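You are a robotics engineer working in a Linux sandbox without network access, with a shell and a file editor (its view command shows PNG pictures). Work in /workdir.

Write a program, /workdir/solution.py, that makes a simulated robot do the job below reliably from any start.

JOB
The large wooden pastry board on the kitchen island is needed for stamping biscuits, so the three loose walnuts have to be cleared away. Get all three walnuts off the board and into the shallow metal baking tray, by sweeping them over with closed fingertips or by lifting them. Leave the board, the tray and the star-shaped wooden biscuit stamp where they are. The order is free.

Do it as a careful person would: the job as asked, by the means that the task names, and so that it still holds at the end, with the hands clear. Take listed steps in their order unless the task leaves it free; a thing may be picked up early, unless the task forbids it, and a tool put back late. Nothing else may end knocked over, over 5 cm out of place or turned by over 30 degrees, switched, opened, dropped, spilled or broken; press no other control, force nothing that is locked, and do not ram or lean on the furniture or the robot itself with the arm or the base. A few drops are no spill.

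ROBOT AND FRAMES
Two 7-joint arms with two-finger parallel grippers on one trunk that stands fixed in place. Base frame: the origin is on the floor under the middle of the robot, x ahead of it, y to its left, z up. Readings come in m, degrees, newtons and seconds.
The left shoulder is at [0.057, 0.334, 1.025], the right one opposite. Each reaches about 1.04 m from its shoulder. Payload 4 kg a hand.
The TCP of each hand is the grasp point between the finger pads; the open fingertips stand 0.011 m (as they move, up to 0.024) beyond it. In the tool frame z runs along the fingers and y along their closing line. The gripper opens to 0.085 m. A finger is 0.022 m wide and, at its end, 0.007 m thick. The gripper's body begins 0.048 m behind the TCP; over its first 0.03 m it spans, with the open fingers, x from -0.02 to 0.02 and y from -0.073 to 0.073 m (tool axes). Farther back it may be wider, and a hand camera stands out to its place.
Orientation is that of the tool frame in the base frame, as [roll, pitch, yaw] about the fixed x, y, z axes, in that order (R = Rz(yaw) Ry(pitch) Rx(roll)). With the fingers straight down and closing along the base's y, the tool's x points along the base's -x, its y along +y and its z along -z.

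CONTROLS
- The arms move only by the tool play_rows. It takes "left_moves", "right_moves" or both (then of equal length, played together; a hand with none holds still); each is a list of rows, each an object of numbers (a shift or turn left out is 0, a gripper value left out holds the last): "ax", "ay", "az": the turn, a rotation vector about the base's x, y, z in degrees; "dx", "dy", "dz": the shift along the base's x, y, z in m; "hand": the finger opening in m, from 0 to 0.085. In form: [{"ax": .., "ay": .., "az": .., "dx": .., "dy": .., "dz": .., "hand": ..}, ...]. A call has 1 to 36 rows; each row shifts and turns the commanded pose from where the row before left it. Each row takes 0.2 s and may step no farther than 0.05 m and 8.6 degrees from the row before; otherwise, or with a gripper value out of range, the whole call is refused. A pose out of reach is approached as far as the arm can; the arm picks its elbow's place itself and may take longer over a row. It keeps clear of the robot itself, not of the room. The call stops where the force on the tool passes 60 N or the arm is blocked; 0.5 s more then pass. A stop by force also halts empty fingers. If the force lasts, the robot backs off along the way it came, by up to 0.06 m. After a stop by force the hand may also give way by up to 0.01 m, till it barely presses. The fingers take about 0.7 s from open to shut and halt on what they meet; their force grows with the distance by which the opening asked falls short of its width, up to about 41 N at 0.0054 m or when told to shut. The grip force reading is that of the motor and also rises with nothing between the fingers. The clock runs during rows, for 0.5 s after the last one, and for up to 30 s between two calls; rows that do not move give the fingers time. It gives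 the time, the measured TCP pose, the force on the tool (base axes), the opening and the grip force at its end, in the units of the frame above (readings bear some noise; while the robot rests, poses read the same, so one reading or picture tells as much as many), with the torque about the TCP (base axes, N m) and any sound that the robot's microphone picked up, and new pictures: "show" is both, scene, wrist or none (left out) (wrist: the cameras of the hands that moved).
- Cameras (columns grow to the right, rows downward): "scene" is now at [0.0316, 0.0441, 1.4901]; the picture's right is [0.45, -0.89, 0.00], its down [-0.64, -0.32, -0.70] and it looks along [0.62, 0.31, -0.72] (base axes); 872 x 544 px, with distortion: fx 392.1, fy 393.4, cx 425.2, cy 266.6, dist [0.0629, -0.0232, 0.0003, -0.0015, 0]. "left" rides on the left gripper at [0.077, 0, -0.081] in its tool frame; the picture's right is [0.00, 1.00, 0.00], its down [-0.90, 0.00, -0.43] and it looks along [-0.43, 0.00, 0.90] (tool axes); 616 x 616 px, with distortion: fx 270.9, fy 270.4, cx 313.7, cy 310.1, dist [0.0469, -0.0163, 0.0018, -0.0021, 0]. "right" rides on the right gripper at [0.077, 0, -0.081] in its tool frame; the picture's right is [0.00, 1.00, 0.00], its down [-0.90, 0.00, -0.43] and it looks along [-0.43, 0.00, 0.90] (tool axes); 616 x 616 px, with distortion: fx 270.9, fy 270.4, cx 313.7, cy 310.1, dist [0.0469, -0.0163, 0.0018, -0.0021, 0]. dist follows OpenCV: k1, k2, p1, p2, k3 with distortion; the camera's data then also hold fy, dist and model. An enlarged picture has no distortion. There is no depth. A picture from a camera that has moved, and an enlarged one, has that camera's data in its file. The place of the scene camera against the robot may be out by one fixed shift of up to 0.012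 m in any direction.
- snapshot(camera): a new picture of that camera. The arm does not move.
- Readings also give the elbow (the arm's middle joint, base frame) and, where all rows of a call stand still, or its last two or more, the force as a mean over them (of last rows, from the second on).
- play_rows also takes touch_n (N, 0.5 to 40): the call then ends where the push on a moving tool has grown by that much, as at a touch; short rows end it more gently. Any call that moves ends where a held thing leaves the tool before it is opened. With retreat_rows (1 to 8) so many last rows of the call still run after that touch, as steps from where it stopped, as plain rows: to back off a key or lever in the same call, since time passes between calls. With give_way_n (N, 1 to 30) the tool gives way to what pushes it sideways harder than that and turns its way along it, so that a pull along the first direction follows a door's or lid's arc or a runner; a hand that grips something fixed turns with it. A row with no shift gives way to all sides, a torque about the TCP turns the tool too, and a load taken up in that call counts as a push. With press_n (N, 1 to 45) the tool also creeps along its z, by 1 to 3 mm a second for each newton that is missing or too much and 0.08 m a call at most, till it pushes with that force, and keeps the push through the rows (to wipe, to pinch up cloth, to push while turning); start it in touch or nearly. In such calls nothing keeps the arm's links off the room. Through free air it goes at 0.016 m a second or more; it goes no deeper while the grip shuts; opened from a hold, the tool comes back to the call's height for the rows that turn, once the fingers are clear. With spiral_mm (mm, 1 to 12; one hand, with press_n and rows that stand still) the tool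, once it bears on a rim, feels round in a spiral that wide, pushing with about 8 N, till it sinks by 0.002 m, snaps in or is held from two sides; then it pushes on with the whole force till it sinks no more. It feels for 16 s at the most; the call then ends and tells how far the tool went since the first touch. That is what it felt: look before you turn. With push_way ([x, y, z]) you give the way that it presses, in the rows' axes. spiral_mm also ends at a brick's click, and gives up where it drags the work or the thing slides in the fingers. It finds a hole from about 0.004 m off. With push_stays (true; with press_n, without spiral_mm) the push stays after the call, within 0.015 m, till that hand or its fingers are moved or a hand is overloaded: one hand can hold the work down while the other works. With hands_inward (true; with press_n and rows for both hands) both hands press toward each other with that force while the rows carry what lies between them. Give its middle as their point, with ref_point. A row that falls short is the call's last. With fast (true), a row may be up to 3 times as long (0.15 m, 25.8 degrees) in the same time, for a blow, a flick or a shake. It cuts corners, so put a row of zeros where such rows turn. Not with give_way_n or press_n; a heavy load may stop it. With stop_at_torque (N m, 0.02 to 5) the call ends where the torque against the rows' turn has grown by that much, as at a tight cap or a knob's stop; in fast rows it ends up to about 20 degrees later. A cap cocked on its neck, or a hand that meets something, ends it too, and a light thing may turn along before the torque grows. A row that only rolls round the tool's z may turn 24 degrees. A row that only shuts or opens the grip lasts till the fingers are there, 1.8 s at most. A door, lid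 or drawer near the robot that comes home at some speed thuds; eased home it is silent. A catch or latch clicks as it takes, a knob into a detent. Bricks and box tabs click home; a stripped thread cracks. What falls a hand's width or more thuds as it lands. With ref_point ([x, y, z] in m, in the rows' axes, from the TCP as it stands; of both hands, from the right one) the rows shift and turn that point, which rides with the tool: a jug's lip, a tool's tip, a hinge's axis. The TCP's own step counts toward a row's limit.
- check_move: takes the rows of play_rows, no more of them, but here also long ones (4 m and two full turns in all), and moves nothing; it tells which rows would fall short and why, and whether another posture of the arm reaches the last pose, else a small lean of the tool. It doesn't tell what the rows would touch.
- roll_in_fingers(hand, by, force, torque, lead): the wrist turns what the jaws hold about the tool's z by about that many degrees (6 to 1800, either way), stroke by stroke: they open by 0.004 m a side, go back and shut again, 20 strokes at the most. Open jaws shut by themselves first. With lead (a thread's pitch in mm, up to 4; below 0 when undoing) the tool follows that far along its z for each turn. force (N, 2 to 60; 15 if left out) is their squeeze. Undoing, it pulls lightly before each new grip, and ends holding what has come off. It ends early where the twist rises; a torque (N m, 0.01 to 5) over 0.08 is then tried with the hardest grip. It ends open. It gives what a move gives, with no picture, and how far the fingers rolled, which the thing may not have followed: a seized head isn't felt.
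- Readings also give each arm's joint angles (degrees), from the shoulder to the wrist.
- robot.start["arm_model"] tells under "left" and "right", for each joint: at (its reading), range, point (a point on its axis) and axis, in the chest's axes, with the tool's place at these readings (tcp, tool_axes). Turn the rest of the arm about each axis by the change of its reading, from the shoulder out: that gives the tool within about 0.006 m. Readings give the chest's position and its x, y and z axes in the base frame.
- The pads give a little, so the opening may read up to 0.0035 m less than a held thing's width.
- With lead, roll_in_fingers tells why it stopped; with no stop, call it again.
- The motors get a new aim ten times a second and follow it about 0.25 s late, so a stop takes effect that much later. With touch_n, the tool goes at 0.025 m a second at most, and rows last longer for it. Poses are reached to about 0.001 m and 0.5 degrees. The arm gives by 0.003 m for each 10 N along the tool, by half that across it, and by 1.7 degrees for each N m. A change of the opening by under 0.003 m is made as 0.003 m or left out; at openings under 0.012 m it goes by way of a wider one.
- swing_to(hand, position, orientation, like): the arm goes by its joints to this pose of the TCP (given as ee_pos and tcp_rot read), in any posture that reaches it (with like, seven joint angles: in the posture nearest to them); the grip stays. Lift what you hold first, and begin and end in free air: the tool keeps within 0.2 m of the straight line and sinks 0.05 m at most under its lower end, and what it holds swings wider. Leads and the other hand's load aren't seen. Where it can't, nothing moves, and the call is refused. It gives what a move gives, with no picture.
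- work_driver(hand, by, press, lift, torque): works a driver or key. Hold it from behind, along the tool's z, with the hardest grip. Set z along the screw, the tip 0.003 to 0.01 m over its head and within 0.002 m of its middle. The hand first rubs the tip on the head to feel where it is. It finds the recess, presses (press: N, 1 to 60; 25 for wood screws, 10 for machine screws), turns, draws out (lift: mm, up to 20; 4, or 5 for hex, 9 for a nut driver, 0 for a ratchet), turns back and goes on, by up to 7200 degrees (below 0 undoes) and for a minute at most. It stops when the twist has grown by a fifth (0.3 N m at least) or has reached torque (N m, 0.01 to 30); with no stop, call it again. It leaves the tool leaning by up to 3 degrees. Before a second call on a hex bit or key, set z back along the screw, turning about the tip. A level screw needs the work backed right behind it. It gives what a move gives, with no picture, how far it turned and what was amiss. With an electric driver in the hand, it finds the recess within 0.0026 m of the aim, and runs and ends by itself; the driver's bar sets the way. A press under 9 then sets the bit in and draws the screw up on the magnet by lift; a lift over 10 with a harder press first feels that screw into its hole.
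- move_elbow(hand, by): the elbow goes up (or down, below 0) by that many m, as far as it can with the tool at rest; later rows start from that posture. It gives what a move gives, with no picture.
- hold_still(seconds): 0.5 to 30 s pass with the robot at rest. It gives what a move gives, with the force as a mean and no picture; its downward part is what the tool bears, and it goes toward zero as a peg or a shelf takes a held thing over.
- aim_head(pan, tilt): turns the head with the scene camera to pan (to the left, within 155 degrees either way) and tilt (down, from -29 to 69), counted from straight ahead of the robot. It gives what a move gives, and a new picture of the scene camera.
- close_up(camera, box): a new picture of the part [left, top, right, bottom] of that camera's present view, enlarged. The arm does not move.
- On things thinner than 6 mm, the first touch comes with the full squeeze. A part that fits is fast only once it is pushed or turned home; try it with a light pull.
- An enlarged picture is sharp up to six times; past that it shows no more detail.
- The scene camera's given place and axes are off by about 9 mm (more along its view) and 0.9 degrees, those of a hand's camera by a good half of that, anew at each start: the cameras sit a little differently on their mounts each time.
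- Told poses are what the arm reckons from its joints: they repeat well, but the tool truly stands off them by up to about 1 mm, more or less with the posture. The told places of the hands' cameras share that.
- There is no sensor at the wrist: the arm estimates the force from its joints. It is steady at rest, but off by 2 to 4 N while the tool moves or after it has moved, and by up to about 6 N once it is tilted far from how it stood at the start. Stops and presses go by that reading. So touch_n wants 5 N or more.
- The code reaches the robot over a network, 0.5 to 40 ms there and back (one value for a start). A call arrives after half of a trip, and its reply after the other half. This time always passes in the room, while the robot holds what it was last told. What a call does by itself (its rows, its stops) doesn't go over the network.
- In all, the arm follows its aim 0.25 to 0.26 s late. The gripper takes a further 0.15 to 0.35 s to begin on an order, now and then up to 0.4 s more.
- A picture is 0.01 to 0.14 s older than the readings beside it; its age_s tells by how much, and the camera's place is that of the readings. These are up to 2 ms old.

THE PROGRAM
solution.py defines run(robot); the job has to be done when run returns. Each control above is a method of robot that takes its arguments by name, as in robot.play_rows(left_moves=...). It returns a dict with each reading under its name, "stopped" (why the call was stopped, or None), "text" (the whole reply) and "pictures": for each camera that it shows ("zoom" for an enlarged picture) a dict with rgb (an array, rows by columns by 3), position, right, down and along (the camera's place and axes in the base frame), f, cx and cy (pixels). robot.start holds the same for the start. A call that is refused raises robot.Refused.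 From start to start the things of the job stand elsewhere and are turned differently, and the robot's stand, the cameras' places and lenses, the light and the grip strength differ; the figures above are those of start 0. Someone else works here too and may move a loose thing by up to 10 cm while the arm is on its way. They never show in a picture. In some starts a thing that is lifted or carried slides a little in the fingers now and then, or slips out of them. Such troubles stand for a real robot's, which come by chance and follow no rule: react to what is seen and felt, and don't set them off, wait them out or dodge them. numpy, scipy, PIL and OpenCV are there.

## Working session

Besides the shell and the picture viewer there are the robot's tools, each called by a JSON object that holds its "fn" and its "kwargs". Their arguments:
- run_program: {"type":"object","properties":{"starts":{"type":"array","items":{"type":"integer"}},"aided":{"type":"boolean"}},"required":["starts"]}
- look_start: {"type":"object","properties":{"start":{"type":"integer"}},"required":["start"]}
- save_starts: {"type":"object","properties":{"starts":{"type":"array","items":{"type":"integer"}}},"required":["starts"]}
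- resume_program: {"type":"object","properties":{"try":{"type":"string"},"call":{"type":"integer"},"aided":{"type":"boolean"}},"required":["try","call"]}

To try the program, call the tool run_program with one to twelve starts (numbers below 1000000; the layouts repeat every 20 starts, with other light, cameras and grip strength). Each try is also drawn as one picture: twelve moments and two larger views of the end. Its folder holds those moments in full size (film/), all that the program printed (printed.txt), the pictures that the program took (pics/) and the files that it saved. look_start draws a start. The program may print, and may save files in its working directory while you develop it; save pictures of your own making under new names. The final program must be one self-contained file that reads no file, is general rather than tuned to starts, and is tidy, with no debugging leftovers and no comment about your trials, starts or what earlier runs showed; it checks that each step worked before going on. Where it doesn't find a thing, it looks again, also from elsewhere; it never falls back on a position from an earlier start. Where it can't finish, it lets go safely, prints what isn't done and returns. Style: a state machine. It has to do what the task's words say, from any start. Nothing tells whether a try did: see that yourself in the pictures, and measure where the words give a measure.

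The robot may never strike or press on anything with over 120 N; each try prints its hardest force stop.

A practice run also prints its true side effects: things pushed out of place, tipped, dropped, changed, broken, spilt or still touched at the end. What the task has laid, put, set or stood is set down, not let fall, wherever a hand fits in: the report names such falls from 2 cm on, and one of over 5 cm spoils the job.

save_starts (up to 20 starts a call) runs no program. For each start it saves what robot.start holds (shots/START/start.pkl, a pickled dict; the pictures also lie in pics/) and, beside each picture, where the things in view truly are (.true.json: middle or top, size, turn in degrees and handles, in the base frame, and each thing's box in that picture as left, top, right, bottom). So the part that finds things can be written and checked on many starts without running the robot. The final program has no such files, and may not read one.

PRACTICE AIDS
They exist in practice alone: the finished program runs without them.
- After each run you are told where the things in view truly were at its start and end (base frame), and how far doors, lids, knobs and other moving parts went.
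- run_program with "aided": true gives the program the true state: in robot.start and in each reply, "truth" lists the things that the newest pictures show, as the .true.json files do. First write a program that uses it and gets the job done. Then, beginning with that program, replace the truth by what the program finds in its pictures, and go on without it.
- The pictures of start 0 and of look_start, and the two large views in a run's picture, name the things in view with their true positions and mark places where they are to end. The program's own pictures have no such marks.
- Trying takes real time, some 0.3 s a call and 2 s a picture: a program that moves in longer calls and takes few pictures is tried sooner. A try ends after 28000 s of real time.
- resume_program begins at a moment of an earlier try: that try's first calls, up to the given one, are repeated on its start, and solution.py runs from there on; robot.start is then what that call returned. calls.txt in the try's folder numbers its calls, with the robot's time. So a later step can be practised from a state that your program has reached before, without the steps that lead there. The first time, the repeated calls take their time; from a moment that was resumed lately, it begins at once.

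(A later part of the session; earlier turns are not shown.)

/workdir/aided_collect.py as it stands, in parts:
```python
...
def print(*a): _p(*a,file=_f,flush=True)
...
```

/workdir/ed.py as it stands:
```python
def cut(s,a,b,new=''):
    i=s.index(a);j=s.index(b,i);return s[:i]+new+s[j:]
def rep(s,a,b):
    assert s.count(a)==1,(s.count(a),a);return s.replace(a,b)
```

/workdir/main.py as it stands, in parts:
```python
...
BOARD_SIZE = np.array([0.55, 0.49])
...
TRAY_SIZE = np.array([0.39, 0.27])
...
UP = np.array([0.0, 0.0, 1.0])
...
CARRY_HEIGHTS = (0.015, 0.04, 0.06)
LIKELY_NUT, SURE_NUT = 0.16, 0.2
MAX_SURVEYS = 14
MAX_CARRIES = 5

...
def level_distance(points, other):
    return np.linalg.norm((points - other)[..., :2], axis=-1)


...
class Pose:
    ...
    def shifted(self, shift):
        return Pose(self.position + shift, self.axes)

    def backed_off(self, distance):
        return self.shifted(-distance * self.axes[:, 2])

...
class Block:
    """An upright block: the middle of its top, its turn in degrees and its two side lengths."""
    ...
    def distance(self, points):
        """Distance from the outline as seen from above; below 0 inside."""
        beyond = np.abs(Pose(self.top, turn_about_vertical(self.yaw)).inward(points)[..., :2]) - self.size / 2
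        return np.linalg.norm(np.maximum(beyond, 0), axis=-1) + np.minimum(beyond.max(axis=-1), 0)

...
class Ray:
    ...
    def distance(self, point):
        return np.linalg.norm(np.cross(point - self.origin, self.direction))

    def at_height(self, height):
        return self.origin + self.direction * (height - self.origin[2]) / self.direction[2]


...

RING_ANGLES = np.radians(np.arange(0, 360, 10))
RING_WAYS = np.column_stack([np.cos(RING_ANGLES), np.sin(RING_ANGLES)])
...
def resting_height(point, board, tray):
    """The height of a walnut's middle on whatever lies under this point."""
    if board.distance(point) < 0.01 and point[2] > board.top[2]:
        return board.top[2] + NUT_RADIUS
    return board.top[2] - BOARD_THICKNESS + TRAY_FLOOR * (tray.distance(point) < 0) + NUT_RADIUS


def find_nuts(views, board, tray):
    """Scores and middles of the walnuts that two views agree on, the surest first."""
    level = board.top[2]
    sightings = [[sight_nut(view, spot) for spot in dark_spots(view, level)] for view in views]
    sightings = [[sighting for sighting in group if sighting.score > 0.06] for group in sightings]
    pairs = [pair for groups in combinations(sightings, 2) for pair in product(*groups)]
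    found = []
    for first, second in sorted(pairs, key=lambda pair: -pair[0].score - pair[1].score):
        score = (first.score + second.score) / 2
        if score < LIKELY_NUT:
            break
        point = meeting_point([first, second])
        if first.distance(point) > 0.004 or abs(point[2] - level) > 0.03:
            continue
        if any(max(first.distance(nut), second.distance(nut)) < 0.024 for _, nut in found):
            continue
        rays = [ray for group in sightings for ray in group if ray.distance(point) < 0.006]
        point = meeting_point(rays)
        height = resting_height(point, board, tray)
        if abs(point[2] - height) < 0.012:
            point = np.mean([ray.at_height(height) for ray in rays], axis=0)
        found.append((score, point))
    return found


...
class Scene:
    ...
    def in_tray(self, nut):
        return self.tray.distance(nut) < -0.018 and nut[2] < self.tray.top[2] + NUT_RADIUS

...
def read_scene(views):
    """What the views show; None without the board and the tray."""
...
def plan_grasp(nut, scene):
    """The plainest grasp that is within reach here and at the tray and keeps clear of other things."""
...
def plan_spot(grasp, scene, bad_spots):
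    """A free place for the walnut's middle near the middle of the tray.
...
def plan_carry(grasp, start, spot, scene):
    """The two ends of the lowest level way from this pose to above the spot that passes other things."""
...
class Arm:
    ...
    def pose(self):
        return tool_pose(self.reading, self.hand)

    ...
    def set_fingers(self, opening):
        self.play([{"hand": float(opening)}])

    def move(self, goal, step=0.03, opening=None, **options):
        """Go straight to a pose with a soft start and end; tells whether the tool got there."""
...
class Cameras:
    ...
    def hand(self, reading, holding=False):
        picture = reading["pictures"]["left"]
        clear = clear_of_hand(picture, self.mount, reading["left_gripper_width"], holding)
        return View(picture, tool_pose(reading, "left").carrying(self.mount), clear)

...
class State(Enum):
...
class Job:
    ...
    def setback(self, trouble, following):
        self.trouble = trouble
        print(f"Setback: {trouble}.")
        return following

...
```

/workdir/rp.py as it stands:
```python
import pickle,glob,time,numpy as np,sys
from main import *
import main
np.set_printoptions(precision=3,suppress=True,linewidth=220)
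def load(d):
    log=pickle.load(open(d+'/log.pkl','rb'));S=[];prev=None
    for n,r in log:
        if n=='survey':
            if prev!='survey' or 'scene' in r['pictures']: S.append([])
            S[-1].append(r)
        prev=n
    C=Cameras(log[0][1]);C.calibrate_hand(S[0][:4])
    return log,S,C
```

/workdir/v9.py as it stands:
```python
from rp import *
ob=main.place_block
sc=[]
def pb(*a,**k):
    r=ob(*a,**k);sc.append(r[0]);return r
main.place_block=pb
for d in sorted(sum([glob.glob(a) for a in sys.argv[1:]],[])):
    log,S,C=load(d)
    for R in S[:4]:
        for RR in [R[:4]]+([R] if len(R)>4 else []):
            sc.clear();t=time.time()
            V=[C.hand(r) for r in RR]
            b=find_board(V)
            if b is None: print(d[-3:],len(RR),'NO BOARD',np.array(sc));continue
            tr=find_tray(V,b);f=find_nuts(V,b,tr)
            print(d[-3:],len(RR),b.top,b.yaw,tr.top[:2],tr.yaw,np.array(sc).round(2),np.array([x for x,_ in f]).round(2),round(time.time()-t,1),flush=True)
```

```bash
cd /workdir && python - <<'E'
import pickle
for k in range(20):
    s=pickle.load(open(f'/workdir/shots/{k}/start.pkl','rb'));print(k,s['left_ee_pos'],s['right_ee_pos'],s['head pan, tilt'] if 'head pan, tilt' in s else [x for x in s if 'head' in x])
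for d in ['006_start210','006_start200','006_start207','005_start107']:
    s=pickle.load(open(f'/workdir/runs/{d}/log.pkl','rb'))[0][1];print(d,s['left_ee_pos'],s['right_ee_pos'],s.get('head pan, tilt'))
E
```

```text
0 [0.4, 0.228, 1.1519] [0.3666, -0.0828, 1.1512] [26.7, 45.7]
1 [0.3571, 0.12, 1.1517] [0.419, -0.1899, 1.1517] [4.8, 38.8]
2 [0.3339, 0.1734, 1.2061] [0.36, -0.1117, 1.151] [17.3, 33.7]
3 [0.3724, 0.2697, 1.1514] [0.3639, -0.0962, 1.1518] [27.1, 46.6]
4 [0.3002, 0.2269, 1.234] [0.3636, -0.096, 1.1944] [25.5, 50.0]
5 [0.4151, 0.1978, 1.1513] [0.3552, -0.1233, 1.1516] [27.7, 35.7]
6 [0.3943, 0.2366, 1.152] [0.3577, -0.116, 1.1514] [24.3, 44.5]
7 [0.3396, 0.1633, 1.1808] [0.4006, -0.226, 1.1516] [6.5, 41.9]
8 [0.3506, 0.1367, 1.2234] [0.428, -0.1691, 1.1515] [25.5, 51.8]
9 [0.4268, 0.1718, 1.1514] [0.399, -0.2289, 1.1513] [-7.6, 48.6]
10 [0.3582, 0.115, 1.1518] [0.409, -0.2102, 1.1519] [21.5, 37.4]
11 [0.3433, 0.154, 1.1884] [0.4165, -0.1944, 1.1508] [6.8, 49.7]
12 [0.4253, 0.175, 1.1513] [0.4184, -0.1906, 1.1516] [6.5, 34.7]
13 [0.3213, 0.1973, 1.2004] [0.3538, -0.128, 1.1515] [7.9, 34.9]
14 [0.3527, 0.1294, 1.1516] [0.3991, -0.2274, 1.1517] [-0.9, 44.2]
15 [0.3565, 0.1203, 1.1515] [0.3115, -0.211, 1.2329] [-14.0, 53.2]
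16 [0.4258, 0.1729, 1.1508] [0.3452, -0.1494, 1.18] [10.6, 36.7]
17 [0.3433, 0.154, 1.2285] [0.3285, -0.1835, 1.2042] [17.5, 35.4]
18 [0.3456, 0.1505, 1.2011] [0.4275, -0.1705, 1.1515] [12.8, 44.3]
19 [0.3818, 0.256, 1.2008] [0.3709, -0.0633, 1.1787] [26.0, 41.3]
006_start210 [0.3611, 0.1059, 1.1513] [0.3217, -0.1945, 1.2105] [20.4, 37.6]
006_start200 [0.3359, 0.1695, 1.2121] [0.3662, -0.0799, 1.2007] [2.3, 48.9]
006_start207 [0.3564, 0.1204, 1.1515] [0.3451, -0.1507, 1.1934] [20.7, 42.8]
005_start107 [0.3421, 0.1579, 1.1923] [0.424, -0.1787, 1.1515] [3.5, 44.1]
```

```bash
cd /workdir && cat > hook.py <<'E'


# ---- practice-only fault injection
_PLANS = PLANS_HERE
def _hook(job, rec):
    st = {'plan': None}
    def plan():
        if st['plan'] is None:
            key = min(_PLANS, key=lambda k: np.linalg.norm(np.r_[job.scene.board.top[:2], job.scene.tray.top[:2]] - k))
            st['plan'] = list(_PLANS[key]); print('PLAN', st['plan'], file=rec.f)
        return st['plan']
    def nxt(*kinds):
        p = plan()
        if p and p[0][0] in kinds:
            print('INJECT', p[0], file=rec.f); return p.pop(0)
    choose, carry = job.choose, job.carry
    def choose2():
        out = choose()
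        if out is State.APPROACH:
            e = nxt('belief', 'tray')
            if e and e[0] == 'belief':
                job.grasp.nut += e[1]; job.grasp.pose = job.grasp.pose.shifted(np.array(e[1]))
            if e and e[0] == 'tray':
                job.scene.nuts = [n + e[1] if job.scene.in_tray(n) else n for n in job.scene.nuts]
                job.scene.tray.top = job.scene.tray.top + e[1]
        return out
    def carry2():
        e = nxt('drop', 'put', 'ok')
        if not e or e[0] == 'ok': return carry()
        sc, g = job.scene, job.grasp
        spot = plan_spot(g, sc, [])
        line = [g.nut + (spot - g.nut) * t for t in np.linspace(0, 1, 400)]
        w = e[1]
        if w == 'board': p = next(q for q in line if sc.board.distance(q) > -0.05)
        if w == 'edge': p = next(q for q in line if sc.board.distance(q) > e[2])
        if w == 'rim': p = next(q for q in line if sc.tray.distance(q) < e[2])
        if w == 'stamp': p = sc.stamp.top + e[2]
        if w == 'nut': p = min((n for n in sc.nuts if n is not g.nut), key=lambda n: level_distance(n, g.nut)) + e[2]
        if w == 'by': p = g.nut + e[2]
        a, b = plan_carry(g, job.arm.pose, p, sc)
        job.arm.move(a, step=0.008); job.arm.move(b, step=0.02)
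        if e[0] == 'put':
            job.arm.move(job.arm.pose.shifted(-0.1 * UP), step=0.004, touch_n=6); job.arm.set_fingers(0.045)
        else:
            job.arm.set_fingers(0.045)
        job.arm.move(job.arm.pose.backed_off(0.04)); job.arm.set_fingers(0.0)
        return job.setback('(injected) the walnut left the fingers', State.WITHDRAW)
    job.choose, job.carry = choose2, carry2
E
cat > mk.sh <<'E'
#!/bin/bash
cat main.py tail.py > solution.py
if [ -n "$1" ]; then python - "$1" <<'P'
import sys
open('solution.py','a').write(open('hook.py').read().replace('PLANS_HERE',sys.argv[1]))
P
fi
E
chmod +x mk.sh; ./mk.sh "{(0.70,-0.18,0.68,0.30):[('belief',[0.04,-0.04,0]),('drop','board'),('drop','edge',0.012),('ok',),('tray',[-0.03,0.08,0])], (0.75,-0.24,0.71,0.21):[('drop','rim',0.012),('ok',),('drop','rim',-0.012),('put','nut',[0.0,0.036,0])], (0.80,-0.24,0.77,0.18):[('put','by',[0.07,-0.07,0]),('drop','edge',0.01)], (0.72,-0.14,0.68,0.26):[('drop','edge',0.005),('ok',),('put','stamp',[-0.055,0.0,0])]}" && python -c "import solution"
```

```text
(no output)
```

{"fn": "run_program", "kwargs": {"starts": [311,312,314,300], "aided": true}}

```text
start 311: the program ran to its end; ended at 269 s after 86 calls; force stops 0; side effects: none; picture: runs/007_start311/film.png
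truly, at the start (base frame, m): walnut middle [0.553, -0.015, 0.979], turned -90.0 degrees; baking tray middle [0.684, 0.299, 0.944], turned 177.0 degrees; walnut middle [0.683, -0.035, 0.978], turned -90.0 degrees; walnut middle [0.593, -0.125, 0.978], turned -90.0 degrees; sugar pot middle [0.389, -0.52, 1.139], turned -85.0 degrees; glass trivet middle [0.389, -0.52, 1.191], turned -80.0 degrees; pastry board middle [0.703, -0.185, 0.949], turned -90.0 degrees
truly, at the end (base frame, m): walnut middle [0.705, 0.23, 0.955], turned -63.0 degrees; baking tray middle [0.684, 0.299, 0.944], turned 177.0 degrees; walnut middle [0.679, 0.304, 0.953], turned -17.0 degrees; walnut middle [0.759, 0.299, 0.954], turned -50.0 degrees; glass trivet middle [0.389, -0.52, 1.191], turned -80.0 degrees; sugar pot middle [0.389, -0.52, 1.139], turned -85.0 degrees; pastry board middle [0.703, -0.185, 0.949], turned -90.0 degrees; star biscuit stamp middle [0.763, -0.238, 0.988], turned -90.0 degrees
truly, parts that move: island upper right drawer slides from 0 (shut) to 440 (open) mm: 0 at the start, 0 to 0 on the way, 0 at the end; island upper left drawer slides from 0 (shut) to 440 (open) mm: 0 at the start, 0 to 0 on the way, 0 at the end
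Setback: the walnut is not where it was seen.
Setback: (injected) the walnut left the fingers.
Setback: (injected) the walnut left the fingers.
Setback: the tray is not where it was seen.
Done: all three walnuts lie in the tray.

start 312: the program ran to its end; ended at 190 s after 64 calls; force stops 0; side effects: none; picture: runs/007_start312/film.png
truly, at the start (base frame, m): walnut middle [0.596, -0.065, 0.979], turned -90.0 degrees; baking tray middle [0.711, 0.211, 0.944], turned -166.0 degrees; walnut middle [0.726, -0.085, 0.978], turned -90.0 degrees; walnut middle [0.636, -0.175, 0.978], turned -90.0 degrees; pastry board middle [0.746, -0.235, 0.949], turned -90.0 degrees; biscuit barrel middle [0.531, -0.605, 1.172], turned -145.0 degrees; boiled sweet middle [0.669, -0.55, 1.122], turned 67.0 degrees; boiled sweet middle [0.677, -0.546, 1.109], turned 6.0 degrees; boiled sweet middle [0.7, -0.537, 1.116], turned 61.0 degrees; boiled sweet middle [0.67, -0.571, 1.115], turned 2.0 degrees; star biscuit stamp middle [0.806, -0.288, 0.988], turned -90.0 degrees; boiled sweet middle [0.707, -0.544, 1.107], turned 14.0 degrees
truly, at the end (base frame, m): walnut middle [0.822, 0.236, 0.955], turned 33.0 degrees; baking tray middle [0.711, 0.211, 0.944], turned -166.0 degrees; walnut middle [0.707, 0.216, 0.954], turned -67.0 degrees; walnut middle [0.724, 0.17, 0.954], turned 45.0 degrees; sugar pot middle [0.289, -0.57, 1.139], turned -85.0 degrees; pastry board middle [0.746, -0.235, 0.949], turned -90.0 degrees; biscuit barrel lid middle [0.531, -0.605, 1.28], turned -43.0 degrees; biscuit barrel middle [0.531, -0.605, 1.172], turned -145.0 degrees
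truly, parts that move: island upper right drawer slides from 0 (shut) to 440 (open) mm: 0 at the start, 0 to 0 on the way, 0 at the end
Setback: (injected) the walnut left the fingers.
Setback: (injected) the walnut left the fingers.
Setback: (injected) the walnut left the fingers.
Done: all three walnuts lie in the tray.

start 314: the program ran to its end; ended at 245 s after 79 calls; force stops 0; side effects: none; picture: runs/007_start314/film.png
truly, at the start (base frame, m): walnut middle [0.655, -0.065, 0.979], turned -90.0 degrees; baking tray middle [0.766, 0.184, 0.944], turned -177.0 degrees; walnut middle [0.785, -0.085, 0.978], turned -90.0 degrees; walnut middle [0.695, -0.175, 0.978], turned -90.0 degrees
truly, at the end (base frame, m): walnut middle [0.804, 0.252, 0.955], turned -77.0 degrees; baking tray middle [0.766, 0.184, 0.944], turned -177.0 degrees; walnut middle [0.771, 0.181, 0.954], turned -72.0 degrees; walnut middle [0.844, 0.144, 0.954], turned -58.0 degrees; sugar pot middle [0.339, -0.57, 1.139], turned -85.0 degrees
truly, parts that move: island upper right drawer slides from 0 (shut) to 440 (open) mm: 0 at the start, 0 to 0 on the way, 0 at the end
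Setback: (injected) the walnut left the fingers.
Setback: (injected) the walnut left the fingers.
Setback: the hand did not get over the tray.
Done: all three walnuts lie in the tray.

start 300: the program ran to its end; ended at 270 s after 79 calls; force stops 0; side effects: none; picture: runs/007_start300/film.png
truly, at the start (base frame, m): walnut middle [0.575, 0.034, 0.979], turned -90.0 degrees; baking tray middle [0.68, 0.259, 0.944], turned 0.0 degrees; walnut middle [0.705, 0.014, 0.978], turned -90.0 degrees; walnut middle [0.615, -0.076, 0.978], turned -90.0 degrees
truly, at the end (base frame, m): walnut middle [0.679, 0.259, 0.955], turned -65.0 degrees; baking tray middle [0.68, 0.259, 0.944], turned 0.0 degrees; walnut middle [0.682, 0.161, 0.954], turned 71.0 degrees; walnut middle [0.748, 0.22, 0.954], turned -56.0 degrees; sugar pot middle [0.339, -0.62, 1.139], turned -85.0 degrees
truly, parts that move: island upper right drawer slides from 0 (shut) to 440 (open) mm: 0 at the start, 0 to 0 on the way, 0 at the end; island upper left drawer slides from 0 (shut) to 440 (open) mm: 0 at the start, 0 to 0 on the way, 0 at the end
Setback: (injected) the walnut left the fingers.
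Setback: (injected) the walnut left the fingers.
Done: all three walnuts lie in the tray.
```

```bash
cd /workdir && for s in 311 312 314 300; do echo == $s; grep -E "INJECT|PLAN|board \[|cost|spot" runs/007_start$s/trace.txt | cut -c1-200 | awk '!/cost/ || (c++%3==0)'; done; grep -n -B12 -A14 -m1 "XXXX" runs/007_start314/trace.txt; tail -42 runs/007_start314/trace.txt | cut -c1-260
```

```text
== 311
      board [ 0.698 -0.18   0.964] 0.0 tray [0.678 0.3   0.954] 177.0 stamp [ 0.762 -0.236  1.019] nuts [ 0.593 -0.121  0.979] [ 0.682 -0.033  0.979] [ 0.553 -0.014  0.979] True True
      nut [ 0.6824 -0.0327  0.9791] cost 0.17 z [ 0.3  -0.17 -0.94] y [-0.51 -0.86  0.  ] 0.065
PLAN [('belief', [0.04, -0.04, 0]), ('drop', 'board'), ('drop', 'edge', 0.012), ('ok',), ('tray', [-0.03, 0.08, 0])]
INJECT ('belief', [0.04, -0.04, 0])
      board [ 0.698 -0.18   0.964] 0.0 tray [0.678 0.3   0.954] 177.0 stamp [ 0.762 -0.232  1.019] nuts [ 0.593 -0.121  0.979] [ 0.683 -0.033  0.979] [ 0.552 -0.015  0.979] True True
      nut [ 0.6825 -0.0331  0.9791] cost 0.17 z [ 0.29 -0.17 -0.94] y [-0.51 -0.86  0.  ] 0.065
INJECT ('drop', 'board')
      board [ 0.698 -0.18   0.963] 0.0 tray [0.678 0.3   0.953] 177.0 stamp [ 0.762 -0.232  1.018] nuts [ 0.593 -0.122  0.978] [0.668 0.015 0.978] [ 0.552 -0.014  0.978] True True
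      nut [0.6658 0.0147 0.9785] cost 0.0 z [ 0.23 -0.12 -0.97] y [-0.46 -0.89  0.  ] 0.065
INJECT ('drop', 'edge', 0.012)
      board [ 0.702 -0.18   0.962] 0.0 tray [0.678 0.3   0.952] 177.0 stamp [ 0.762 -0.232  1.017] nuts [ 0.594 -0.121  0.977] [0.664 0.15  0.949] [ 0.553 -0.014  0.977] True True
      nut [0.6661 0.1502 0.9495] cost 6.23 z [ 0.33 -0.1  -0.94] y [-0.94  0.02 -0.33] 0.065
INJECT ('ok',)
      spot [0.678 0.3   0.953]
      board [ 0.698 -0.18   0.965] 0.0 tray [0.678 0.3   0.955] 177.0 stamp [ 0.758 -0.236  1.02 ] nuts [ 0.592 -0.121  0.98 ] [ 0.553 -0.014  0.98 ] [0.677 0.305 0.956] True True
INJECT ('tray', [-0.03, 0.08, 0])
      nut [ 0.5527 -0.014   0.9795] cost 0.0 z [ 0.21 -0.15 -0.97] y [-0.57 -0.82  0.  ] 0.065
      spot [0.678 0.31  0.956]
      spot [0.704 0.23  0.956]
      board [ 0.698 -0.18   0.964] 0.0 tray [0.678 0.3   0.954] 177.0 stamp [ 0.762 -0.236  1.019] nuts [0.702 0.231 0.955] [ 0.592 -0.12   0.979] [0.676 0.306 0.955] True True
      nut [ 0.5934 -0.1233  0.9793] cost 0.0 z [ 0.2  -0.17 -0.97] y [-0.65 -0.76  0.  ] 0.065
      spot [0.758 0.3   0.955]
      board [ 0.702 -0.18   0.963] 0.0 tray [0.678 0.3   0.953] 177.0 stamp [ 0.762 -0.236  1.018] nuts [0.703 0.232 0.954] [0.756 0.3   0.954] [0.677 0.305 0.954] True True
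== 312
      board [ 0.746 -0.228  0.959] 0.0 tray [0.706 0.216 0.949] 15.0 stamp [ 0.806 -0.284  1.014] nuts [ 0.634 -0.169  0.974] [ 0.725 -0.08   0.974] [ 0.595 -0.063  0.974] True True
      nut [ 0.5946 -0.0631  0.9736] cost 0.0 z [ 0.21 -0.15 -0.97] y [-0.59 -0.8   0.  ] 0.065
PLAN [('drop', 'rim', 0.012), ('ok',), ('drop', 'rim', -0.012), ('put', 'nut', [0.0, 0.036, 0])]
INJECT ('drop', 'rim', 0.012)
      board [ 0.746 -0.228  0.959] 0.0 tray [0.706 0.216 0.949] 15.0 stamp [ 0.806 -0.284  1.014] nuts [ 0.635 -0.169  0.974] [ 0.725 -0.08   0.974] [0.651 0.029 0.946] True True
      nut [ 0.7253 -0.08    0.9739] cost 0.33 z [ 0.36 -0.22 -0.91] y [-0.53 -0.85  0.  ] 0.065
INJECT ('ok',)
      spot [0.706 0.216 0.95 ]
      board [ 0.746 -0.228  0.957] 0.0 tray [0.706 0.216 0.947] 15.0 stamp [ 0.802 -0.284  1.012] nuts [0.706 0.22  0.948] [ 0.635 -0.17   0.972] [0.651 0.028 0.944] True True
      nut [ 0.6347 -0.1704  0.9722] cost 0.33 z [ 0.32 -0.28 -0.91] y [-0.66 -0.75  0.  ] 0.065
INJECT ('drop', 'rim', -0.012)
      board [ 0.746 -0.228  0.958] 0.0 tray [0.706 0.216 0.948] 15.0 stamp [ 0.806 -0.284  1.013] nuts [0.706 0.221 0.949] [0.717 0.172 0.949] [0.651 0.031 0.945] True True
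      nut [0.6514 0.0308 0.9455] cost 10.27 z [ 0.23 -0.12 -0.97] y [-0.97 -0.07 -0.22] 0.065
INJECT ('put', 'nut', [0.0, 0.036, 0])
      board [ 0.746 -0.228  0.958] 0.0 tray [0.706 0.216 0.948] 15.0 stamp [ 0.806 -0.284  1.013] nuts [0.706 0.221 0.949] [0.723 0.175 0.949] [0.822 0.241 0.949] True True
      nut [0.6585 0.0309 0.9455] cost 10.27 z [ 0.23 -0.12 -0.97] y [-0.97 -0.07 -0.22] 0.065
== 314
      board [ 0.802 -0.232  0.96 ] 0.0 tray [0.762 0.184 0.95 ] 3.0 stamp [ 0.862 -0.288  1.015] nuts [ 0.692 -0.172  0.975] [ 0.783 -0.083  0.975] [ 0.653 -0.064  0.975] True True
      nut [ 0.6535 -0.0636  0.9748] cost 0.33 z [ 0.35 -0.23 -0.91] y [-0.55 -0.83  0.  ] 0.065
PLAN [('put', 'by', [0.07, -0.07, 0]), ('drop', 'edge', 0.01)]
INJECT ('put', 'by', [0.07, -0.07, 0])
      board [ 0.802 -0.232  0.96 ] 0.0 tray [0.762 0.184 0.95 ] 3.0 stamp [ 0.862 -0.284  1.015] nuts [ 0.689 -0.174  0.975] [ 0.723 -0.136  0.975] [ 0.783 -0.083  0.975] True True
      nut [ 0.7828 -0.0826  0.9748] cost 1.67 z [ 0.5  -0.29 -0.82] y [-0.08 -0.95  0.29] 0.065
INJECT ('drop', 'edge', 0.01)
      board [ 0.802 -0.232  0.961] 0.0 tray [0.762 0.184 0.951] 3.0 stamp [ 0.862 -0.284  1.016] nuts [ 0.69  -0.173  0.976] [ 0.723 -0.135  0.976] [0.778 0.03  0.948] True True
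      nut [0.778  0.0302 0.9476] cost 10.98 z [ 0.42 -0.06 -0.91] y [ 0.9  -0.12  0.42] 0.05
      spot [0.762 0.184 0.952]
      spot [0.762 0.184 0.952]
      board [ 0.802 -0.232  0.96 ] 0.0 tray [0.762 0.184 0.95 ] 3.0 stamp [ 0.862 -0.288  1.015] nuts [ 0.689 -0.174  0.975] [ 0.723 -0.136  0.975] [0.768 0.181 0.951] True True
      nut [ 0.723  -0.1362  0.9754] cost 6.71 z [ 0.54 -0.2  -0.82] y [ 0.08 -0.95  0.29] 0.065
      spot [0.802 0.254 0.951]
      board [ 0.802 -0.232  0.961] 0.0 tray [0.762 0.184 0.951] 3.0 stamp [ 0.858 -0.284  1.016] nuts [0.802 0.254 0.952] [ 0.689 -0.173  0.976] [0.769 0.182 0.952] True True
      nut [ 0.6891 -0.1727  0.9763] cost 0.5 z [ 0.39 -0.31 -0.87] y [-0.63 -0.78  0.  ] 0.065
      spot [0.842 0.144 0.952]
      board [ 0.802 -0.232  0.962] 0.0 tray [0.762 0.184 0.952] 3.0 stamp [ 0.858 -0.284  1.017] nuts [0.803 0.253 0.953] [0.839 0.147 0.953] [0.767 0.181 0.953] True True
      nut [ 0.6931 -0.1757  0.9763] cost 0.5 z [ 0.39 -0.31 -0.87] y [-0.63 -0.78  0.  ] 0.065
== 300
      board [ 0.73  -0.136  0.963] 0.0 tray [0.678 0.26  0.953] 0.0 stamp [ 0.782 -0.188  1.018] nuts [ 0.615 -0.072  0.978] [0.705 0.017 0.978] [0.575 0.034 0.978] True True
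      nut [0.7045 0.0166 0.9778] cost 0.0 z [ 0.23 -0.11 -0.97] y [-0.44 -0.9   0.  ] 0.065
PLAN [('drop', 'edge', 0.005), ('ok',), ('put', 'stamp', [-0.055, 0.0, 0])]
INJECT ('drop', 'edge', 0.005)
      board [ 0.726 -0.136  0.962] 0.0 tray [0.678 0.26  0.952] 0.0 stamp [ 0.786 -0.188  1.017] nuts [0.683 0.161 0.953] [ 0.616 -0.074  0.977] [0.575 0.034 0.977] False True
      nut [0.5751 0.0338 0.9769] cost 0.0 z [ 0.22 -0.13 -0.97] y [-0.5  -0.87  0.  ] 0.065
INJECT ('ok',)
      spot [0.678 0.26  0.953]
      board [ 0.726 -0.136  0.962] 0.0 tray [0.678 0.26  0.952] 0.0 stamp [ 0.782 -0.188  1.017] nuts [0.679 0.26  0.953] [0.684 0.161 0.953] [ 0.615 -0.074  0.977] False True
      nut [ 0.6146 -0.0739  0.977 ] cost 0.0 z [ 0.21 -0.15 -0.97] y [-0.59 -0.81  0.  ] 0.065
INJECT ('put', 'stamp', [-0.055, 0.0, 0])
      board [ 0.73  -0.136  0.961] 0.0 tray [0.678 0.26  0.951] 0.0 stamp [ 0.786 -0.188  1.016] nuts [0.679 0.261 0.952] [0.684 0.162 0.952] [ 0.658 -0.115  0.976] True True
      nut [ 0.6581 -0.1146  0.9765] cost 0.17 z [ 0.27 -0.2  -0.94] y [-0.6 -0.8  0. ] 0.065
      spot [0.748 0.22  0.952]
      board [ 0.726 -0.132  0.962] 0.0 tray [0.678 0.26  0.952] 0.0 stamp [ 0.782 -0.184  1.017] nuts [0.679 0.26  0.953] [0.747 0.222 0.953] [0.684 0.161 0.953] False True
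      nut [ 0.6581 -0.1146  0.9765] cost 0.17 z [ 0.27 -0.2  -0.94] y [-0.6 -0.8  0. ] 0.065
    59 play_rows 185.6 [0.7954, 0.2545, 0.9702] [160.3, -29.7, 29.1] F [-0.6, 0.3, 2.5] w 0.0368 28.5 stopped in row 8 (left hand): the force on the tool changed by as much as was asked; the commanded pose now lies on the row's line, as far along as the tool g
release
    60 play_rows 186.9 [0.7954, 0.2545, 0.9701] [160.3, -29.7, 29.1] F [-0.5, -0.1, 0.7] w 0.0573 0.1 None 
withdraw
    61 play_rows 189.2 [0.7604, 0.2588, 1.0795] [160.3, -29.7, 29.1] F [0.0, 0.3, 0.4] w 0.0573 0.1 None 
survey
    62 play_rows 192.8 [0.501, 0.4101, 1.2595] [-179.7, -20.9, -10.0] F [0.9, -0.4, 0.1] w 0.0851 0.1 None 
    63 play_rows 195.3 [0.5003, 0.2198, 1.28] [180.0, -20.2, -5.0] F [-0.7, -1.1, 1.3] w 0.0851 0.1 None 
    64 play_rows 197.9 [0.5399, 0.0195, 1.2591] [-180.0, -25.6, -27.9] F [1.3, -0.3, 1.4] w 0.0851 0.0 None 
    65 play_rows 200.0 [0.4691, -0.1095, 1.2408] [180.0, -26.3, -49.9] F [1.3, -0.8, 0.3] w 0.0851 0.0 None 
      board [ 0.802 -0.232  0.961] 0.0 tray [0.762 0.184 0.951] 3.0 stamp [ 0.858 -0.284  1.016] nuts [0.802 0.254 0.952] [ 0.689 -0.173  0.976] [0.769 0.182 0.952] True True
choose
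      nut [ 0.6891 -0.1727  0.9763] cost 0.5 z [ 0.39 -0.31 -0.87] y [-0.63 -0.78  0.  ] 0.065
approach
    66 play_rows 211.5 [0.6442, -0.1366, 1.1204] [180.0, -30.0, -39.0] F [0.6, -0.5, 1.8] w 0.0651 0.1 None 
    67 play_rows 213.2 [0.6544, -0.1443, 1.0545] [-179.9, -29.9, -38.5] F [0.6, -0.3, 2.1] w 0.0651 0.1 None 
      nut [ 0.6921 -0.1757  0.9763] cost 0.5 z [ 0.39 -0.31 -0.87] y [-0.63 -0.78  0.  ] 0.065
reach
    68 play_rows 217.3 [0.6877, -0.1729, 0.99] [-179.9, -30.0, -38.5] F [0.1, 0.0, 0.6] w 0.0651 0.1 None 
      nut [ 0.6931 -0.1757  0.9763] cost 0.5 z [ 0.39 -0.31 -0.87] y [-0.63 -0.78  0.  ] 0.065
grip
    69 play_rows 218.9 [0.6875, -0.1731, 0.9897] [-179.9, -30.0, -38.9] F [-1.2, -0.4, 0.8] w 0.0313 28.9 None 
carry
    70 play_rows 220.5 [0.6878, -0.1729, 1.0048] [-179.9, -30.0, -38.9] F [-0.9, -0.3, 2.5] w 0.0313 28.6 None 
    71 play_rows 225.2 [0.8356, 0.1462, 1.0049] [180.0, -29.8, -13.7] F [1.4, -0.4, -0.3] w 0.0313 28.1 None 
      spot [0.842 0.144 0.952]
check_tray
set_down
    72 play_rows 228.3 [0.8355, 0.1456, 0.9773] [179.6, -30.4, -13.5] F [0.0, -0.6, 1.7] w 0.0313 28.7 None 
    73 play_rows 230.4 [0.8367, 0.1457, 0.9655] [-179.8, -30.1, -13.3] F [1.0, 2.6, 2.4] w 0.0313 29.3 stopped in row 8 (left hand): the force on the tool changed by as much as was asked; the commanded pose now lies on the row's line, as far along as the tool 
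release
    74 play_rows 231.6 [0.8367, 0.1457, 0.9654] [-179.8, -30.1, -13.3] F [0.9, 2.4, 1.7] w 0.0515 0.1 None 
withdraw
    75 play_rows 233.9 [0.8065, 0.1515, 1.0777] [-179.8, -30.1, -13.3] F [1.1, -0.7, -0.2] w 0.0515 0.0 None 
survey
    76 play_rows 238.0 [0.5008, 0.41, 1.2609] [179.7, -21.0, -10.0] F [1.0, 0.7, 1.9] w 0.0851 0.0 None 
    77 play_rows 240.6 [0.5004, 0.2197, 1.2792] [-179.8, -20.0, -5.4] F [-1.2, 3.3, 1.8] w 0.0851 0.1 None 
    78 play_rows 243.2 [0.5402, 0.0201, 1.2606] [-180.0, -25.9, -27.9] F [0.7, 2.3, 0.0] w 0.0851 0.1 None 
    79 play_rows 245.3 [0.47, -0.1101, 1.2403] [-179.8, -25.9, -49.9] F [1.7, 1.9, 0.9] w 0.0851 0.0 None 
      board [ 0.802 -0.232  0.962] 0.0 tray [0.762 0.184 0.952] 3.0 stamp [ 0.858 -0.284  1.017] nuts [0.803 0.253 0.953] [0.839 0.147 0.953] [0.767 0.181 0.953] True True
choose
      nut [ 0.6931 -0.1757  0.9763] cost 0.5 z [ 0.39 -0.31 -0.87] y [-0.63 -0.78  0.  ] 0.065
```

View /workdir/runs/007_start314/film.png

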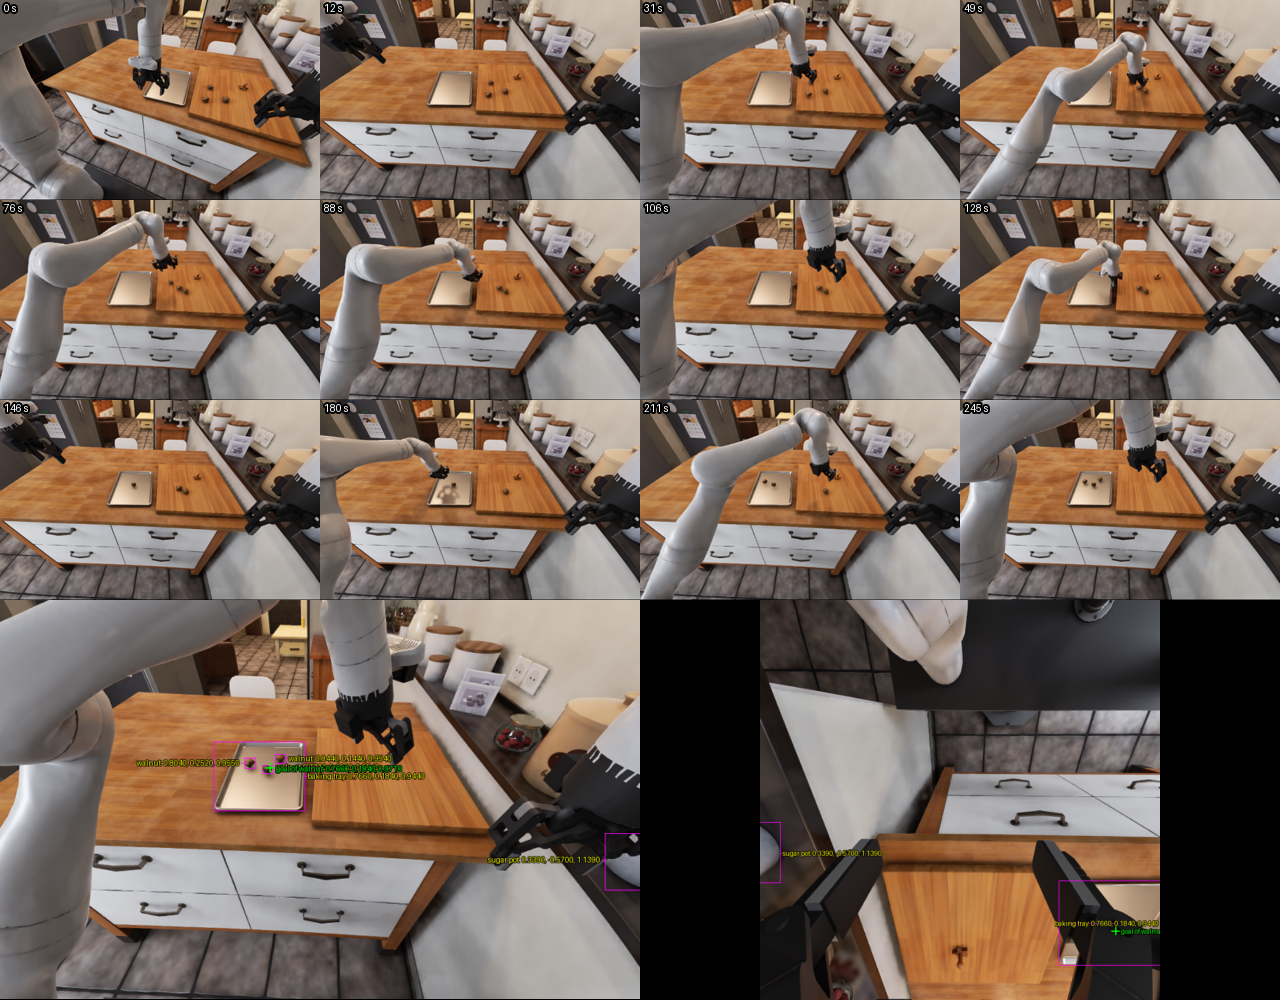

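```bash
cd /workdir && sed -n '/cost 10.98/,+28p' runs/007_start314/trace.txt | cut -c1-420 | head -32; python v9.py 'runs/007_start300'; cat > v10.py <<'E'
from rp import *
log,S,C=load(sys.argv[1])
for R in S:
    V=[C.hand(r) for r in R];sc=read_scene(V);print(len(R),[(round(float(s),2),p) for s,p in find_nuts(V,sc.board,sc.tray)],sc.stamp is not None)
E
python v10.py runs/007_start300
```

```text
      nut [0.778  0.0302 0.9476] cost 10.98 z [ 0.42 -0.06 -0.91] y [ 0.9  -0.12  0.42] 0.05
approach
    37 play_rows 120.4 [0.7282, 0.037, 1.101] [154.5, 0.0, 82.1] F [0.5, 0.1, 2.3] w 0.0504 0.0 None 
    38 play_rows 122.2 [0.742, 0.0358, 1.0348] [155.2, 0.0, 82.2] F [0.5, 1.5, 1.4] w 0.0504 0.1 None 
      nut [0.7779 0.0244 0.9476] cost 10.98 z [ 0.42 -0.06 -0.91] y [ 0.9  -0.12  0.42] 0.05
reach
    39 play_rows 126.2 [0.7729, 0.025, 0.9702] [155.0, 0.1, 82.2] F [-0.9, -0.2, 4.1] w 0.0504 0.3 None 
      nut [0.7799 0.0244 0.9476] cost 10.98 z [ 0.42 -0.06 -0.91] y [ 0.9  -0.12  0.42] 0.05
grip
    40 play_rows 127.6 [0.7748, 0.025, 0.9741] [154.3, 0.1, 82.2] F [2.2, -0.8, 5.4] w 0.0308 29.0 None 
carry
    41 play_rows 129.7 [0.7728, 0.025, 1.0046] [155.1, 0.0, 82.2] F [0.1, -0.1, 0.5] w 0.0308 29.1 None 
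      spot [0.762 0.184 0.952]
carry
    42 play_rows 131.1 [0.773, 0.0253, 1.0103] [155.1, 0.0, 82.3] F [0.4, -0.2, 1.3] w 0.0308 28.9 None 
    43 play_rows 134.1 [0.757, 0.1854, 1.0105] [155.0, -0.1, 78.1] F [0.0, -0.3, 1.0] w 0.0308 28.8 None 
      spot [0.762 0.184 0.952]
check_tray
set_down
    44 play_rows 137.1 [0.7571, 0.1848, 0.9836] [155.1, -0.1, 77.6] F [-0.8, -0.3, -0.1] w 0.0308 29.0 None 
    45 play_rows 138.7 [0.7565, 0.1851, 0.9788] [154.8, -0.2, 77.6] F [-0.9, 0.0, 1.6] w 0.0308 28.3 stopped in row 5 (left hand): the force on the tool changed by as much as was asked; the commanded pose now lies on the row's line, as far along as the tool got 
release
    46 play_rows 140.1 [0.7565, 0.1851, 0.9788] [154.8, -0.2, 77.6] F [-0.5, -0.2, 1.0] w 0.0508 0.1 None 
withdraw
    47 play_rows 142.4 [0.7314, 0.1908, 1.0927] [154.8, -0.2, 77.6] F [-0.2, 0.2, 0.7] w 0.0508 0.0 None 
survey
    48 play_rows 146.1 [0.4998, 0.4101, 1.2599] [179.9, -20.8, -9.6] F [2.6, 0.5, 0.2] w 0.0851 0.0 None 
    49 play_rows 148.7 [0.4998, 0.2201, 1.2802] [-179.7, -20.2, -5.4] F [-0.5, -1.2, 1.8] w 0.0851 0.0 None 
    50 play_rows 151.2 [0.5398, 0.02, 1.2598] [179.7, -26.0, -27.6] F [1.0, 2.2, 1.5] w 0.0851 0.0 None 
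300 4 [ 0.73  -0.136  0.963] 0.0 [0.678 0.26 ] 0.0 [0.17 0.19 0.66 0.63 0.86] [0.29 0.29 0.27] 8.5
300 4 [ 0.73  -0.136  0.962] 0.0 [0.678 0.26 ] 0.0 [0.18 0.19 0.66 0.65 0.86] [0.36 0.3  0.28 0.22] 8.2
300 9 [ 0.726 -0.136  0.962] 0.0 [0.678 0.26 ] 0.0 [0.15 0.75 0.27 0.72 0.86] [0.38 0.32 0.28 0.22] 15.6
300 4 [ 0.73  -0.136  0.962] 0.0 [0.678 0.26 ] 0.0 [0.19 0.18 0.67 0.65 0.86] [0.38 0.37 0.3  0.2 ] 8.6
300 9 [ 0.726 -0.136  0.962] 0.0 [0.678 0.26 ] 0.0 [0.13 0.75 0.27 0.71 0.86] [0.42 0.39 0.32 0.2  0.17] 14.5
300 4 [ 0.73  -0.136  0.961] 0.0 [0.678 0.26 ] 0.0 [0.18 0.2  0.67 0.66 0.85] [0.39 0.36 0.29] 8.5
4 [(0.29, array([ 0.615, -0.072,  0.978])), (0.29, array([0.705, 0.017, 0.978])), (0.27, array([0.575, 0.034, 0.978]))] True
9 [(0.38, array([0.683, 0.161, 0.953])), (0.32, array([ 0.616, -0.074,  0.977])), (0.28, array([0.575, 0.034, 0.977])), (0.22, array([0.675, 0.147, 0.988]))] True
9 [(0.42, array([0.679, 0.26 , 0.953])), (0.39, array([0.684, 0.161, 0.953])), (0.32, array([ 0.615, -0.074,  0.977])), (0.2, array([0.674, 0.147, 0.986])), (0.17, array([0.469, 0.291, 0.949]))] True
4 [(0.39, array([0.679, 0.261, 0.952])), (0.36, array([0.684, 0.162, 0.952])), (0.29, array([ 0.658, -0.115,  0.976]))] True
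9 [(0.42, array([0.679, 0.26 , 0.953])), (0.41, array([0.747, 0.222, 0.953])), (0.39, array([0.684, 0.161, 0.953])), (0.2, array([0.678, 0.147, 0.987])), (0.17, array([0.469, 0.326, 0.949]))] True
```

```bash
cd /workdir && sed -n "/INJECT ('put'/,+8p" runs/007_start300/trace.txt | cut -c1-330 | head -12; echo; sed -n "/INJECT ('put'/,+8p" runs/007_start312/trace.txt | cut -c1-330 | head -12;  echo; sed -n "/cost 10.27/,+9p" runs/007_start312/trace.txt | cut -c1-330 | head -12; echo; sed -n "/cost 6.23/,+12p" runs/007_start311/trace.txt | cut -c1-330 | head -14; cat runs/007_start300/calls.txt | cut -c1-200 | sed -n 40,60p
```

```text
INJECT ('put', 'stamp', [-0.055, 0.0, 0])
    50 play_rows 181.3 [0.6134, -0.0724, 1.05] [-179.8, -15.2, -36.1] F [1.6, -2.2, 1.6] w 0.0319 39.0 None 
    51 play_rows 182.9 [0.6537, -0.114, 1.0495] [-179.9, -15.2, -36.6] F [-1.1, -1.2, -0.2] w 0.0319 38.7 None 
    52 play_rows 187.0 [0.6547, -0.1134, 0.9904] [-179.9, -15.3, -36.9] F [0.1, -2.4, 3.4] w 0.0319 38.8 stopped in row 18 (left hand): the force on the tool changed by as much as was asked; the commanded pose now lies on the row's line, as far along as the tool got 
    53 play_rows 188.1 [0.6549, -0.1145, 0.9903] [-179.9, -15.3, -36.9] F [0.2, -1.9, 2.4] w 0.0452 0.1 None 
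    54 play_rows 189.6 [0.6462, -0.1081, 1.0293] [-179.9, -15.3, -36.9] F [-0.5, -1.3, 0.3] w 0.0452 0.1 None 
    55 play_rows 190.9 [0.6462, -0.1081, 1.029] [-179.9, -15.3, -36.9] F [-0.5, -1.3, 0.3] w 0.0 31.3 None 
withdraw
    56 play_rows 192.4 [0.6373, -0.1011, 1.0945] [179.9, -15.8, -36.9] F [2.1, -0.8, 1.6] w 0.0 31.1 None 

INJECT ('put', 'nut', [0.0, 0.036, 0])
    54 play_rows 168.8 [0.6512, 0.0305, 1.0031] [-166.9, -7.3, -88.1] F [1.9, 0.8, -1.6] w 0.0337 35.9 None 
    55 play_rows 172.0 [0.7142, 0.2081, 1.0044] [-167.0, -7.5, -71.7] F [2.0, 0.3, -1.3] w 0.0337 35.9 None 
    56 play_rows 173.7 [0.7145, 0.2081, 0.9949] [-167.1, -7.5, -71.7] F [1.7, 0.1, -0.1] w 0.0337 36.4 stopped in row 6 (left hand): the force on the tool changed by as much as was asked; the commanded pose now lies on the row's line, as far along as the tool got 
    57 play_rows 174.8 [0.7144, 0.2081, 0.9947] [-167.1, -7.4, -71.7] F [1.9, 0.0, -0.9] w 0.0449 0.1 None 
    58 play_rows 176.4 [0.7045, 0.2101, 1.0337] [-167.0, -7.5, -71.7] F [1.8, -0.3, -0.5] w 0.0449 0.0 None 
    59 play_rows 177.7 [0.7044, 0.2101, 1.0335] [-167.0, -7.5, -71.7] F [1.4, -0.4, -0.3] w 0.0 30.2 None 
withdraw
    60 play_rows 180.1 [0.6893, 0.2135, 1.1513] [-167.0, -7.5, -71.7] F [2.0, -0.5, -0.6] w 0.0 29.6 None 

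      nut [0.6514 0.0308 0.9455] cost 10.27 z [ 0.23 -0.12 -0.97] y [-0.97 -0.07 -0.22] 0.065
approach
    50 play_rows 158.8 [0.6242, 0.0456, 1.1042] [-167.1, -7.6, -87.6] F [1.7, -1.0, -0.6] w 0.0653 0.0 None 
    51 play_rows 160.5 [0.6317, 0.0414, 1.0338] [-166.7, -7.5, -88.1] F [0.6, -0.3, -0.9] w 0.0653 0.0 None 
      nut [0.6544 0.0297 0.9455] cost 10.27 z [ 0.23 -0.12 -0.97] y [-0.97 -0.07 -0.22] 0.065
reach
    52 play_rows 164.6 [0.6516, 0.0303, 0.9621] [-166.7, -7.5, -88.1] F [1.6, -0.8, 0.5] w 0.0653 0.0 None 
      nut [0.6585 0.0309 0.9455] cost 10.27 z [ 0.23 -0.12 -0.97] y [-0.97 -0.07 -0.22] 0.065
grip
    53 play_rows 166.5 [0.6514, 0.03, 0.9641] [-166.8, -7.3, -88.1] F [1.2, 0.2, 4.0] w 0.034 36.0 None 
      nut [0.6585 0.0309 0.9455] cost 10.27 z [ 0.23 -0.12 -0.97] y [-0.97 -0.07 -0.22] 0.065

      nut [0.664  0.1502 0.9495] cost 6.23 z [ 0.33 -0.1  -0.94] y [-0.94  0.02 -0.33] 0.065
approach
    43 play_rows 142.5 [0.626, 0.1628, 1.1063] [-161.0, -5.2, -92.9] F [-0.3, -0.3, 0.1] w 0.0648 0.1 None 
    44 play_rows 144.4 [0.6356, 0.1586, 1.0378] [-160.5, -5.1, -92.9] F [-0.8, 0.2, 2.8] w 0.0648 0.0 None 
      nut [0.6661 0.1502 0.9495] cost 6.23 z [ 0.33 -0.1  -0.94] y [-0.94  0.02 -0.33] 0.065
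reach
    45 play_rows 148.5 [0.6619, 0.1515, 0.9675] [-160.6, -5.1, -92.4] F [-1.0, 1.9, 1.4] w 0.0648 0.0 None 
      nut [0.6661 0.1502 0.9495] cost 6.23 z [ 0.33 -0.1  -0.94] y [-0.94  0.02 -0.33] 0.065
grip
    46 play_rows 150.4 [0.6619, 0.1516, 0.9675] [-160.6, -5.1, -92.4] F [-0.9, 1.8, 1.7] w 0.0331 39.8 None 
INJECT ('ok',)
carry
    47 play_rows 152.7 [0.6621, 0.1517, 1.0113] [-160.6, -5.1, -92.4] F [-1.0, 1.0, 0.5] w 0.0331 39.3 None 
40 129.4 s play_rows
41 140.1 s play_rows
42 142.8 s play_rows
43 145.7 s play_rows
44 148.7 s play_rows
45 151.8 s play_rows
46 171.1 s play_rows
47 172.8 s play_rows
48 176.7 s play_rows
49 178.6 s play_rows
50 181.3 s play_rows
51 182.9 s play_rows
52 187.0 s play_rows
53 188.1 s play_rows
54 189.6 s play_rows
55 190.9 s play_rows
56 192.4 s play_rows
57 197.4 s play_rows
58 199.9 s play_rows
59 202.4 s play_rows
60 204.6 s play_rows
```

```bash
cd /workdir && cat > e3.py <<'E'
from ed import *
s=open('main.py').read()
s=rep(s,'''            point = np.mean([ray.at_height(height) for ray in rays], axis=0)
        found.append((score, point))
    return found
''','''            found.append((score, np.mean([ray.at_height(height) for ray in rays], axis=0)))
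        else:
            found.append((score - OFF_THE_GROUND, point))
    return sorted(found, key=itemgetter(0), reverse=True)
''')
s=rep(s,'''RING_ANGLES = np.radians''','''LIKELY_NUT, SURE_NUT = 0.16, 0.2
OFF_THE_GROUND = 0.06
RING_ANGLES = np.radians''')
s=rep(s,'''LIKELY_NUT, SURE_NUT = 0.16, 0.2
MAX_SURVEYS''','''MAX_SURVEYS''')
s=rep(s,'''    """Scores and middles of the walnuts that two views agree on, the surest first."""''','''    """Scores and middles of the walnuts that two views agree on, the surest first.

    A find that seems to hover counts for less, since reflections in the tray make such finds.
    """''')
open('main.py','w').write(s)
E
python e3.py; cat > g1.py <<'E'
from main import *
import time
np.set_printoptions(precision=2,suppress=True,linewidth=200)
for name,B,T,ty in [(14,(0.805,-0.235),(0.766,0.184),3),(1,(0.78,-0.28),(0.69,0.21),120),(15,(0.77,-0.28),(0.73,0.11),0)]:
    board=Block(np.r_[B,0.963],0,BOARD_SIZE);tray=Block(np.r_[T,0.953],ty,TRAY_SIZE)
    stamp=Block(np.r_[B[0]+0.06,B[1]-0.053,1.018],0,np.array([.07,.07]))
    N=[np.r_[B[0]+a,B[1]+b,0.978] for a,b in((-0.02,0.15),(-0.11,0.06),(-0.15,0.17))]
    for i in (0,1):
        row=[]
        for ang in range(0,360,30):
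            n=N[i]+0.1*np.array([np.cos(np.radians(ang)),np.sin(np.radians(ang)),0])
            n[2]=resting_height(n,board,tray)
            sc=Scene(board,tray,stamp,[n]+[m for j,m in enumerate(N) if j!=i],True)
            g=plan_grasp(n,sc)
            row.append('None' if g is None else '%2.0f/%.1f'%(np.degrees(np.arccos(-g.pose.axes[2,2])),g.cost))
        print(name,i,*row,flush=True)
E
time python g1.py
```

```text
14 0 55/1.3 45/1.0 40/0.8 30/0.5 25/0.3 25/1.8 25/5.4 35/6.1 40/8.9 45/1.0 55/1.3 55/1.3
14 1 45/1.5 45/11.0 35/5.5 25/5.8 25/14.3 25/1.3 25/0.3 25/0.3 35/0.7 45/1.0 50/1.2 50/1.2
1 0 55/1.3 45/1.0 35/0.7 30/0.5 20/0.2 20/1.7 25/6.1 35/7.0 40/9.5 50/1.2 55/1.3 55/1.3
1 1 50/1.7 50/11.8 35/6.5 25/6.0 25/13.2 20/1.2 25/0.3 30/0.5 40/0.8 45/1.0 50/1.2 50/1.2
15 0 50/1.2 45/1.0 35/0.7 25/0.3 25/0.3 25/1.8 25/6.3 35/7.1 40/9.6 45/1.0 50/1.2 55/1.3
15 1 45/1.5 45/10.4 30/6.2 25/6.2 25/13.0 25/1.3 25/0.3 30/0.5 40/0.8 45/1.0 50/1.2 50/1.2
real	0m5.942s
user	0m5.608s
sys	0m0.089s
```

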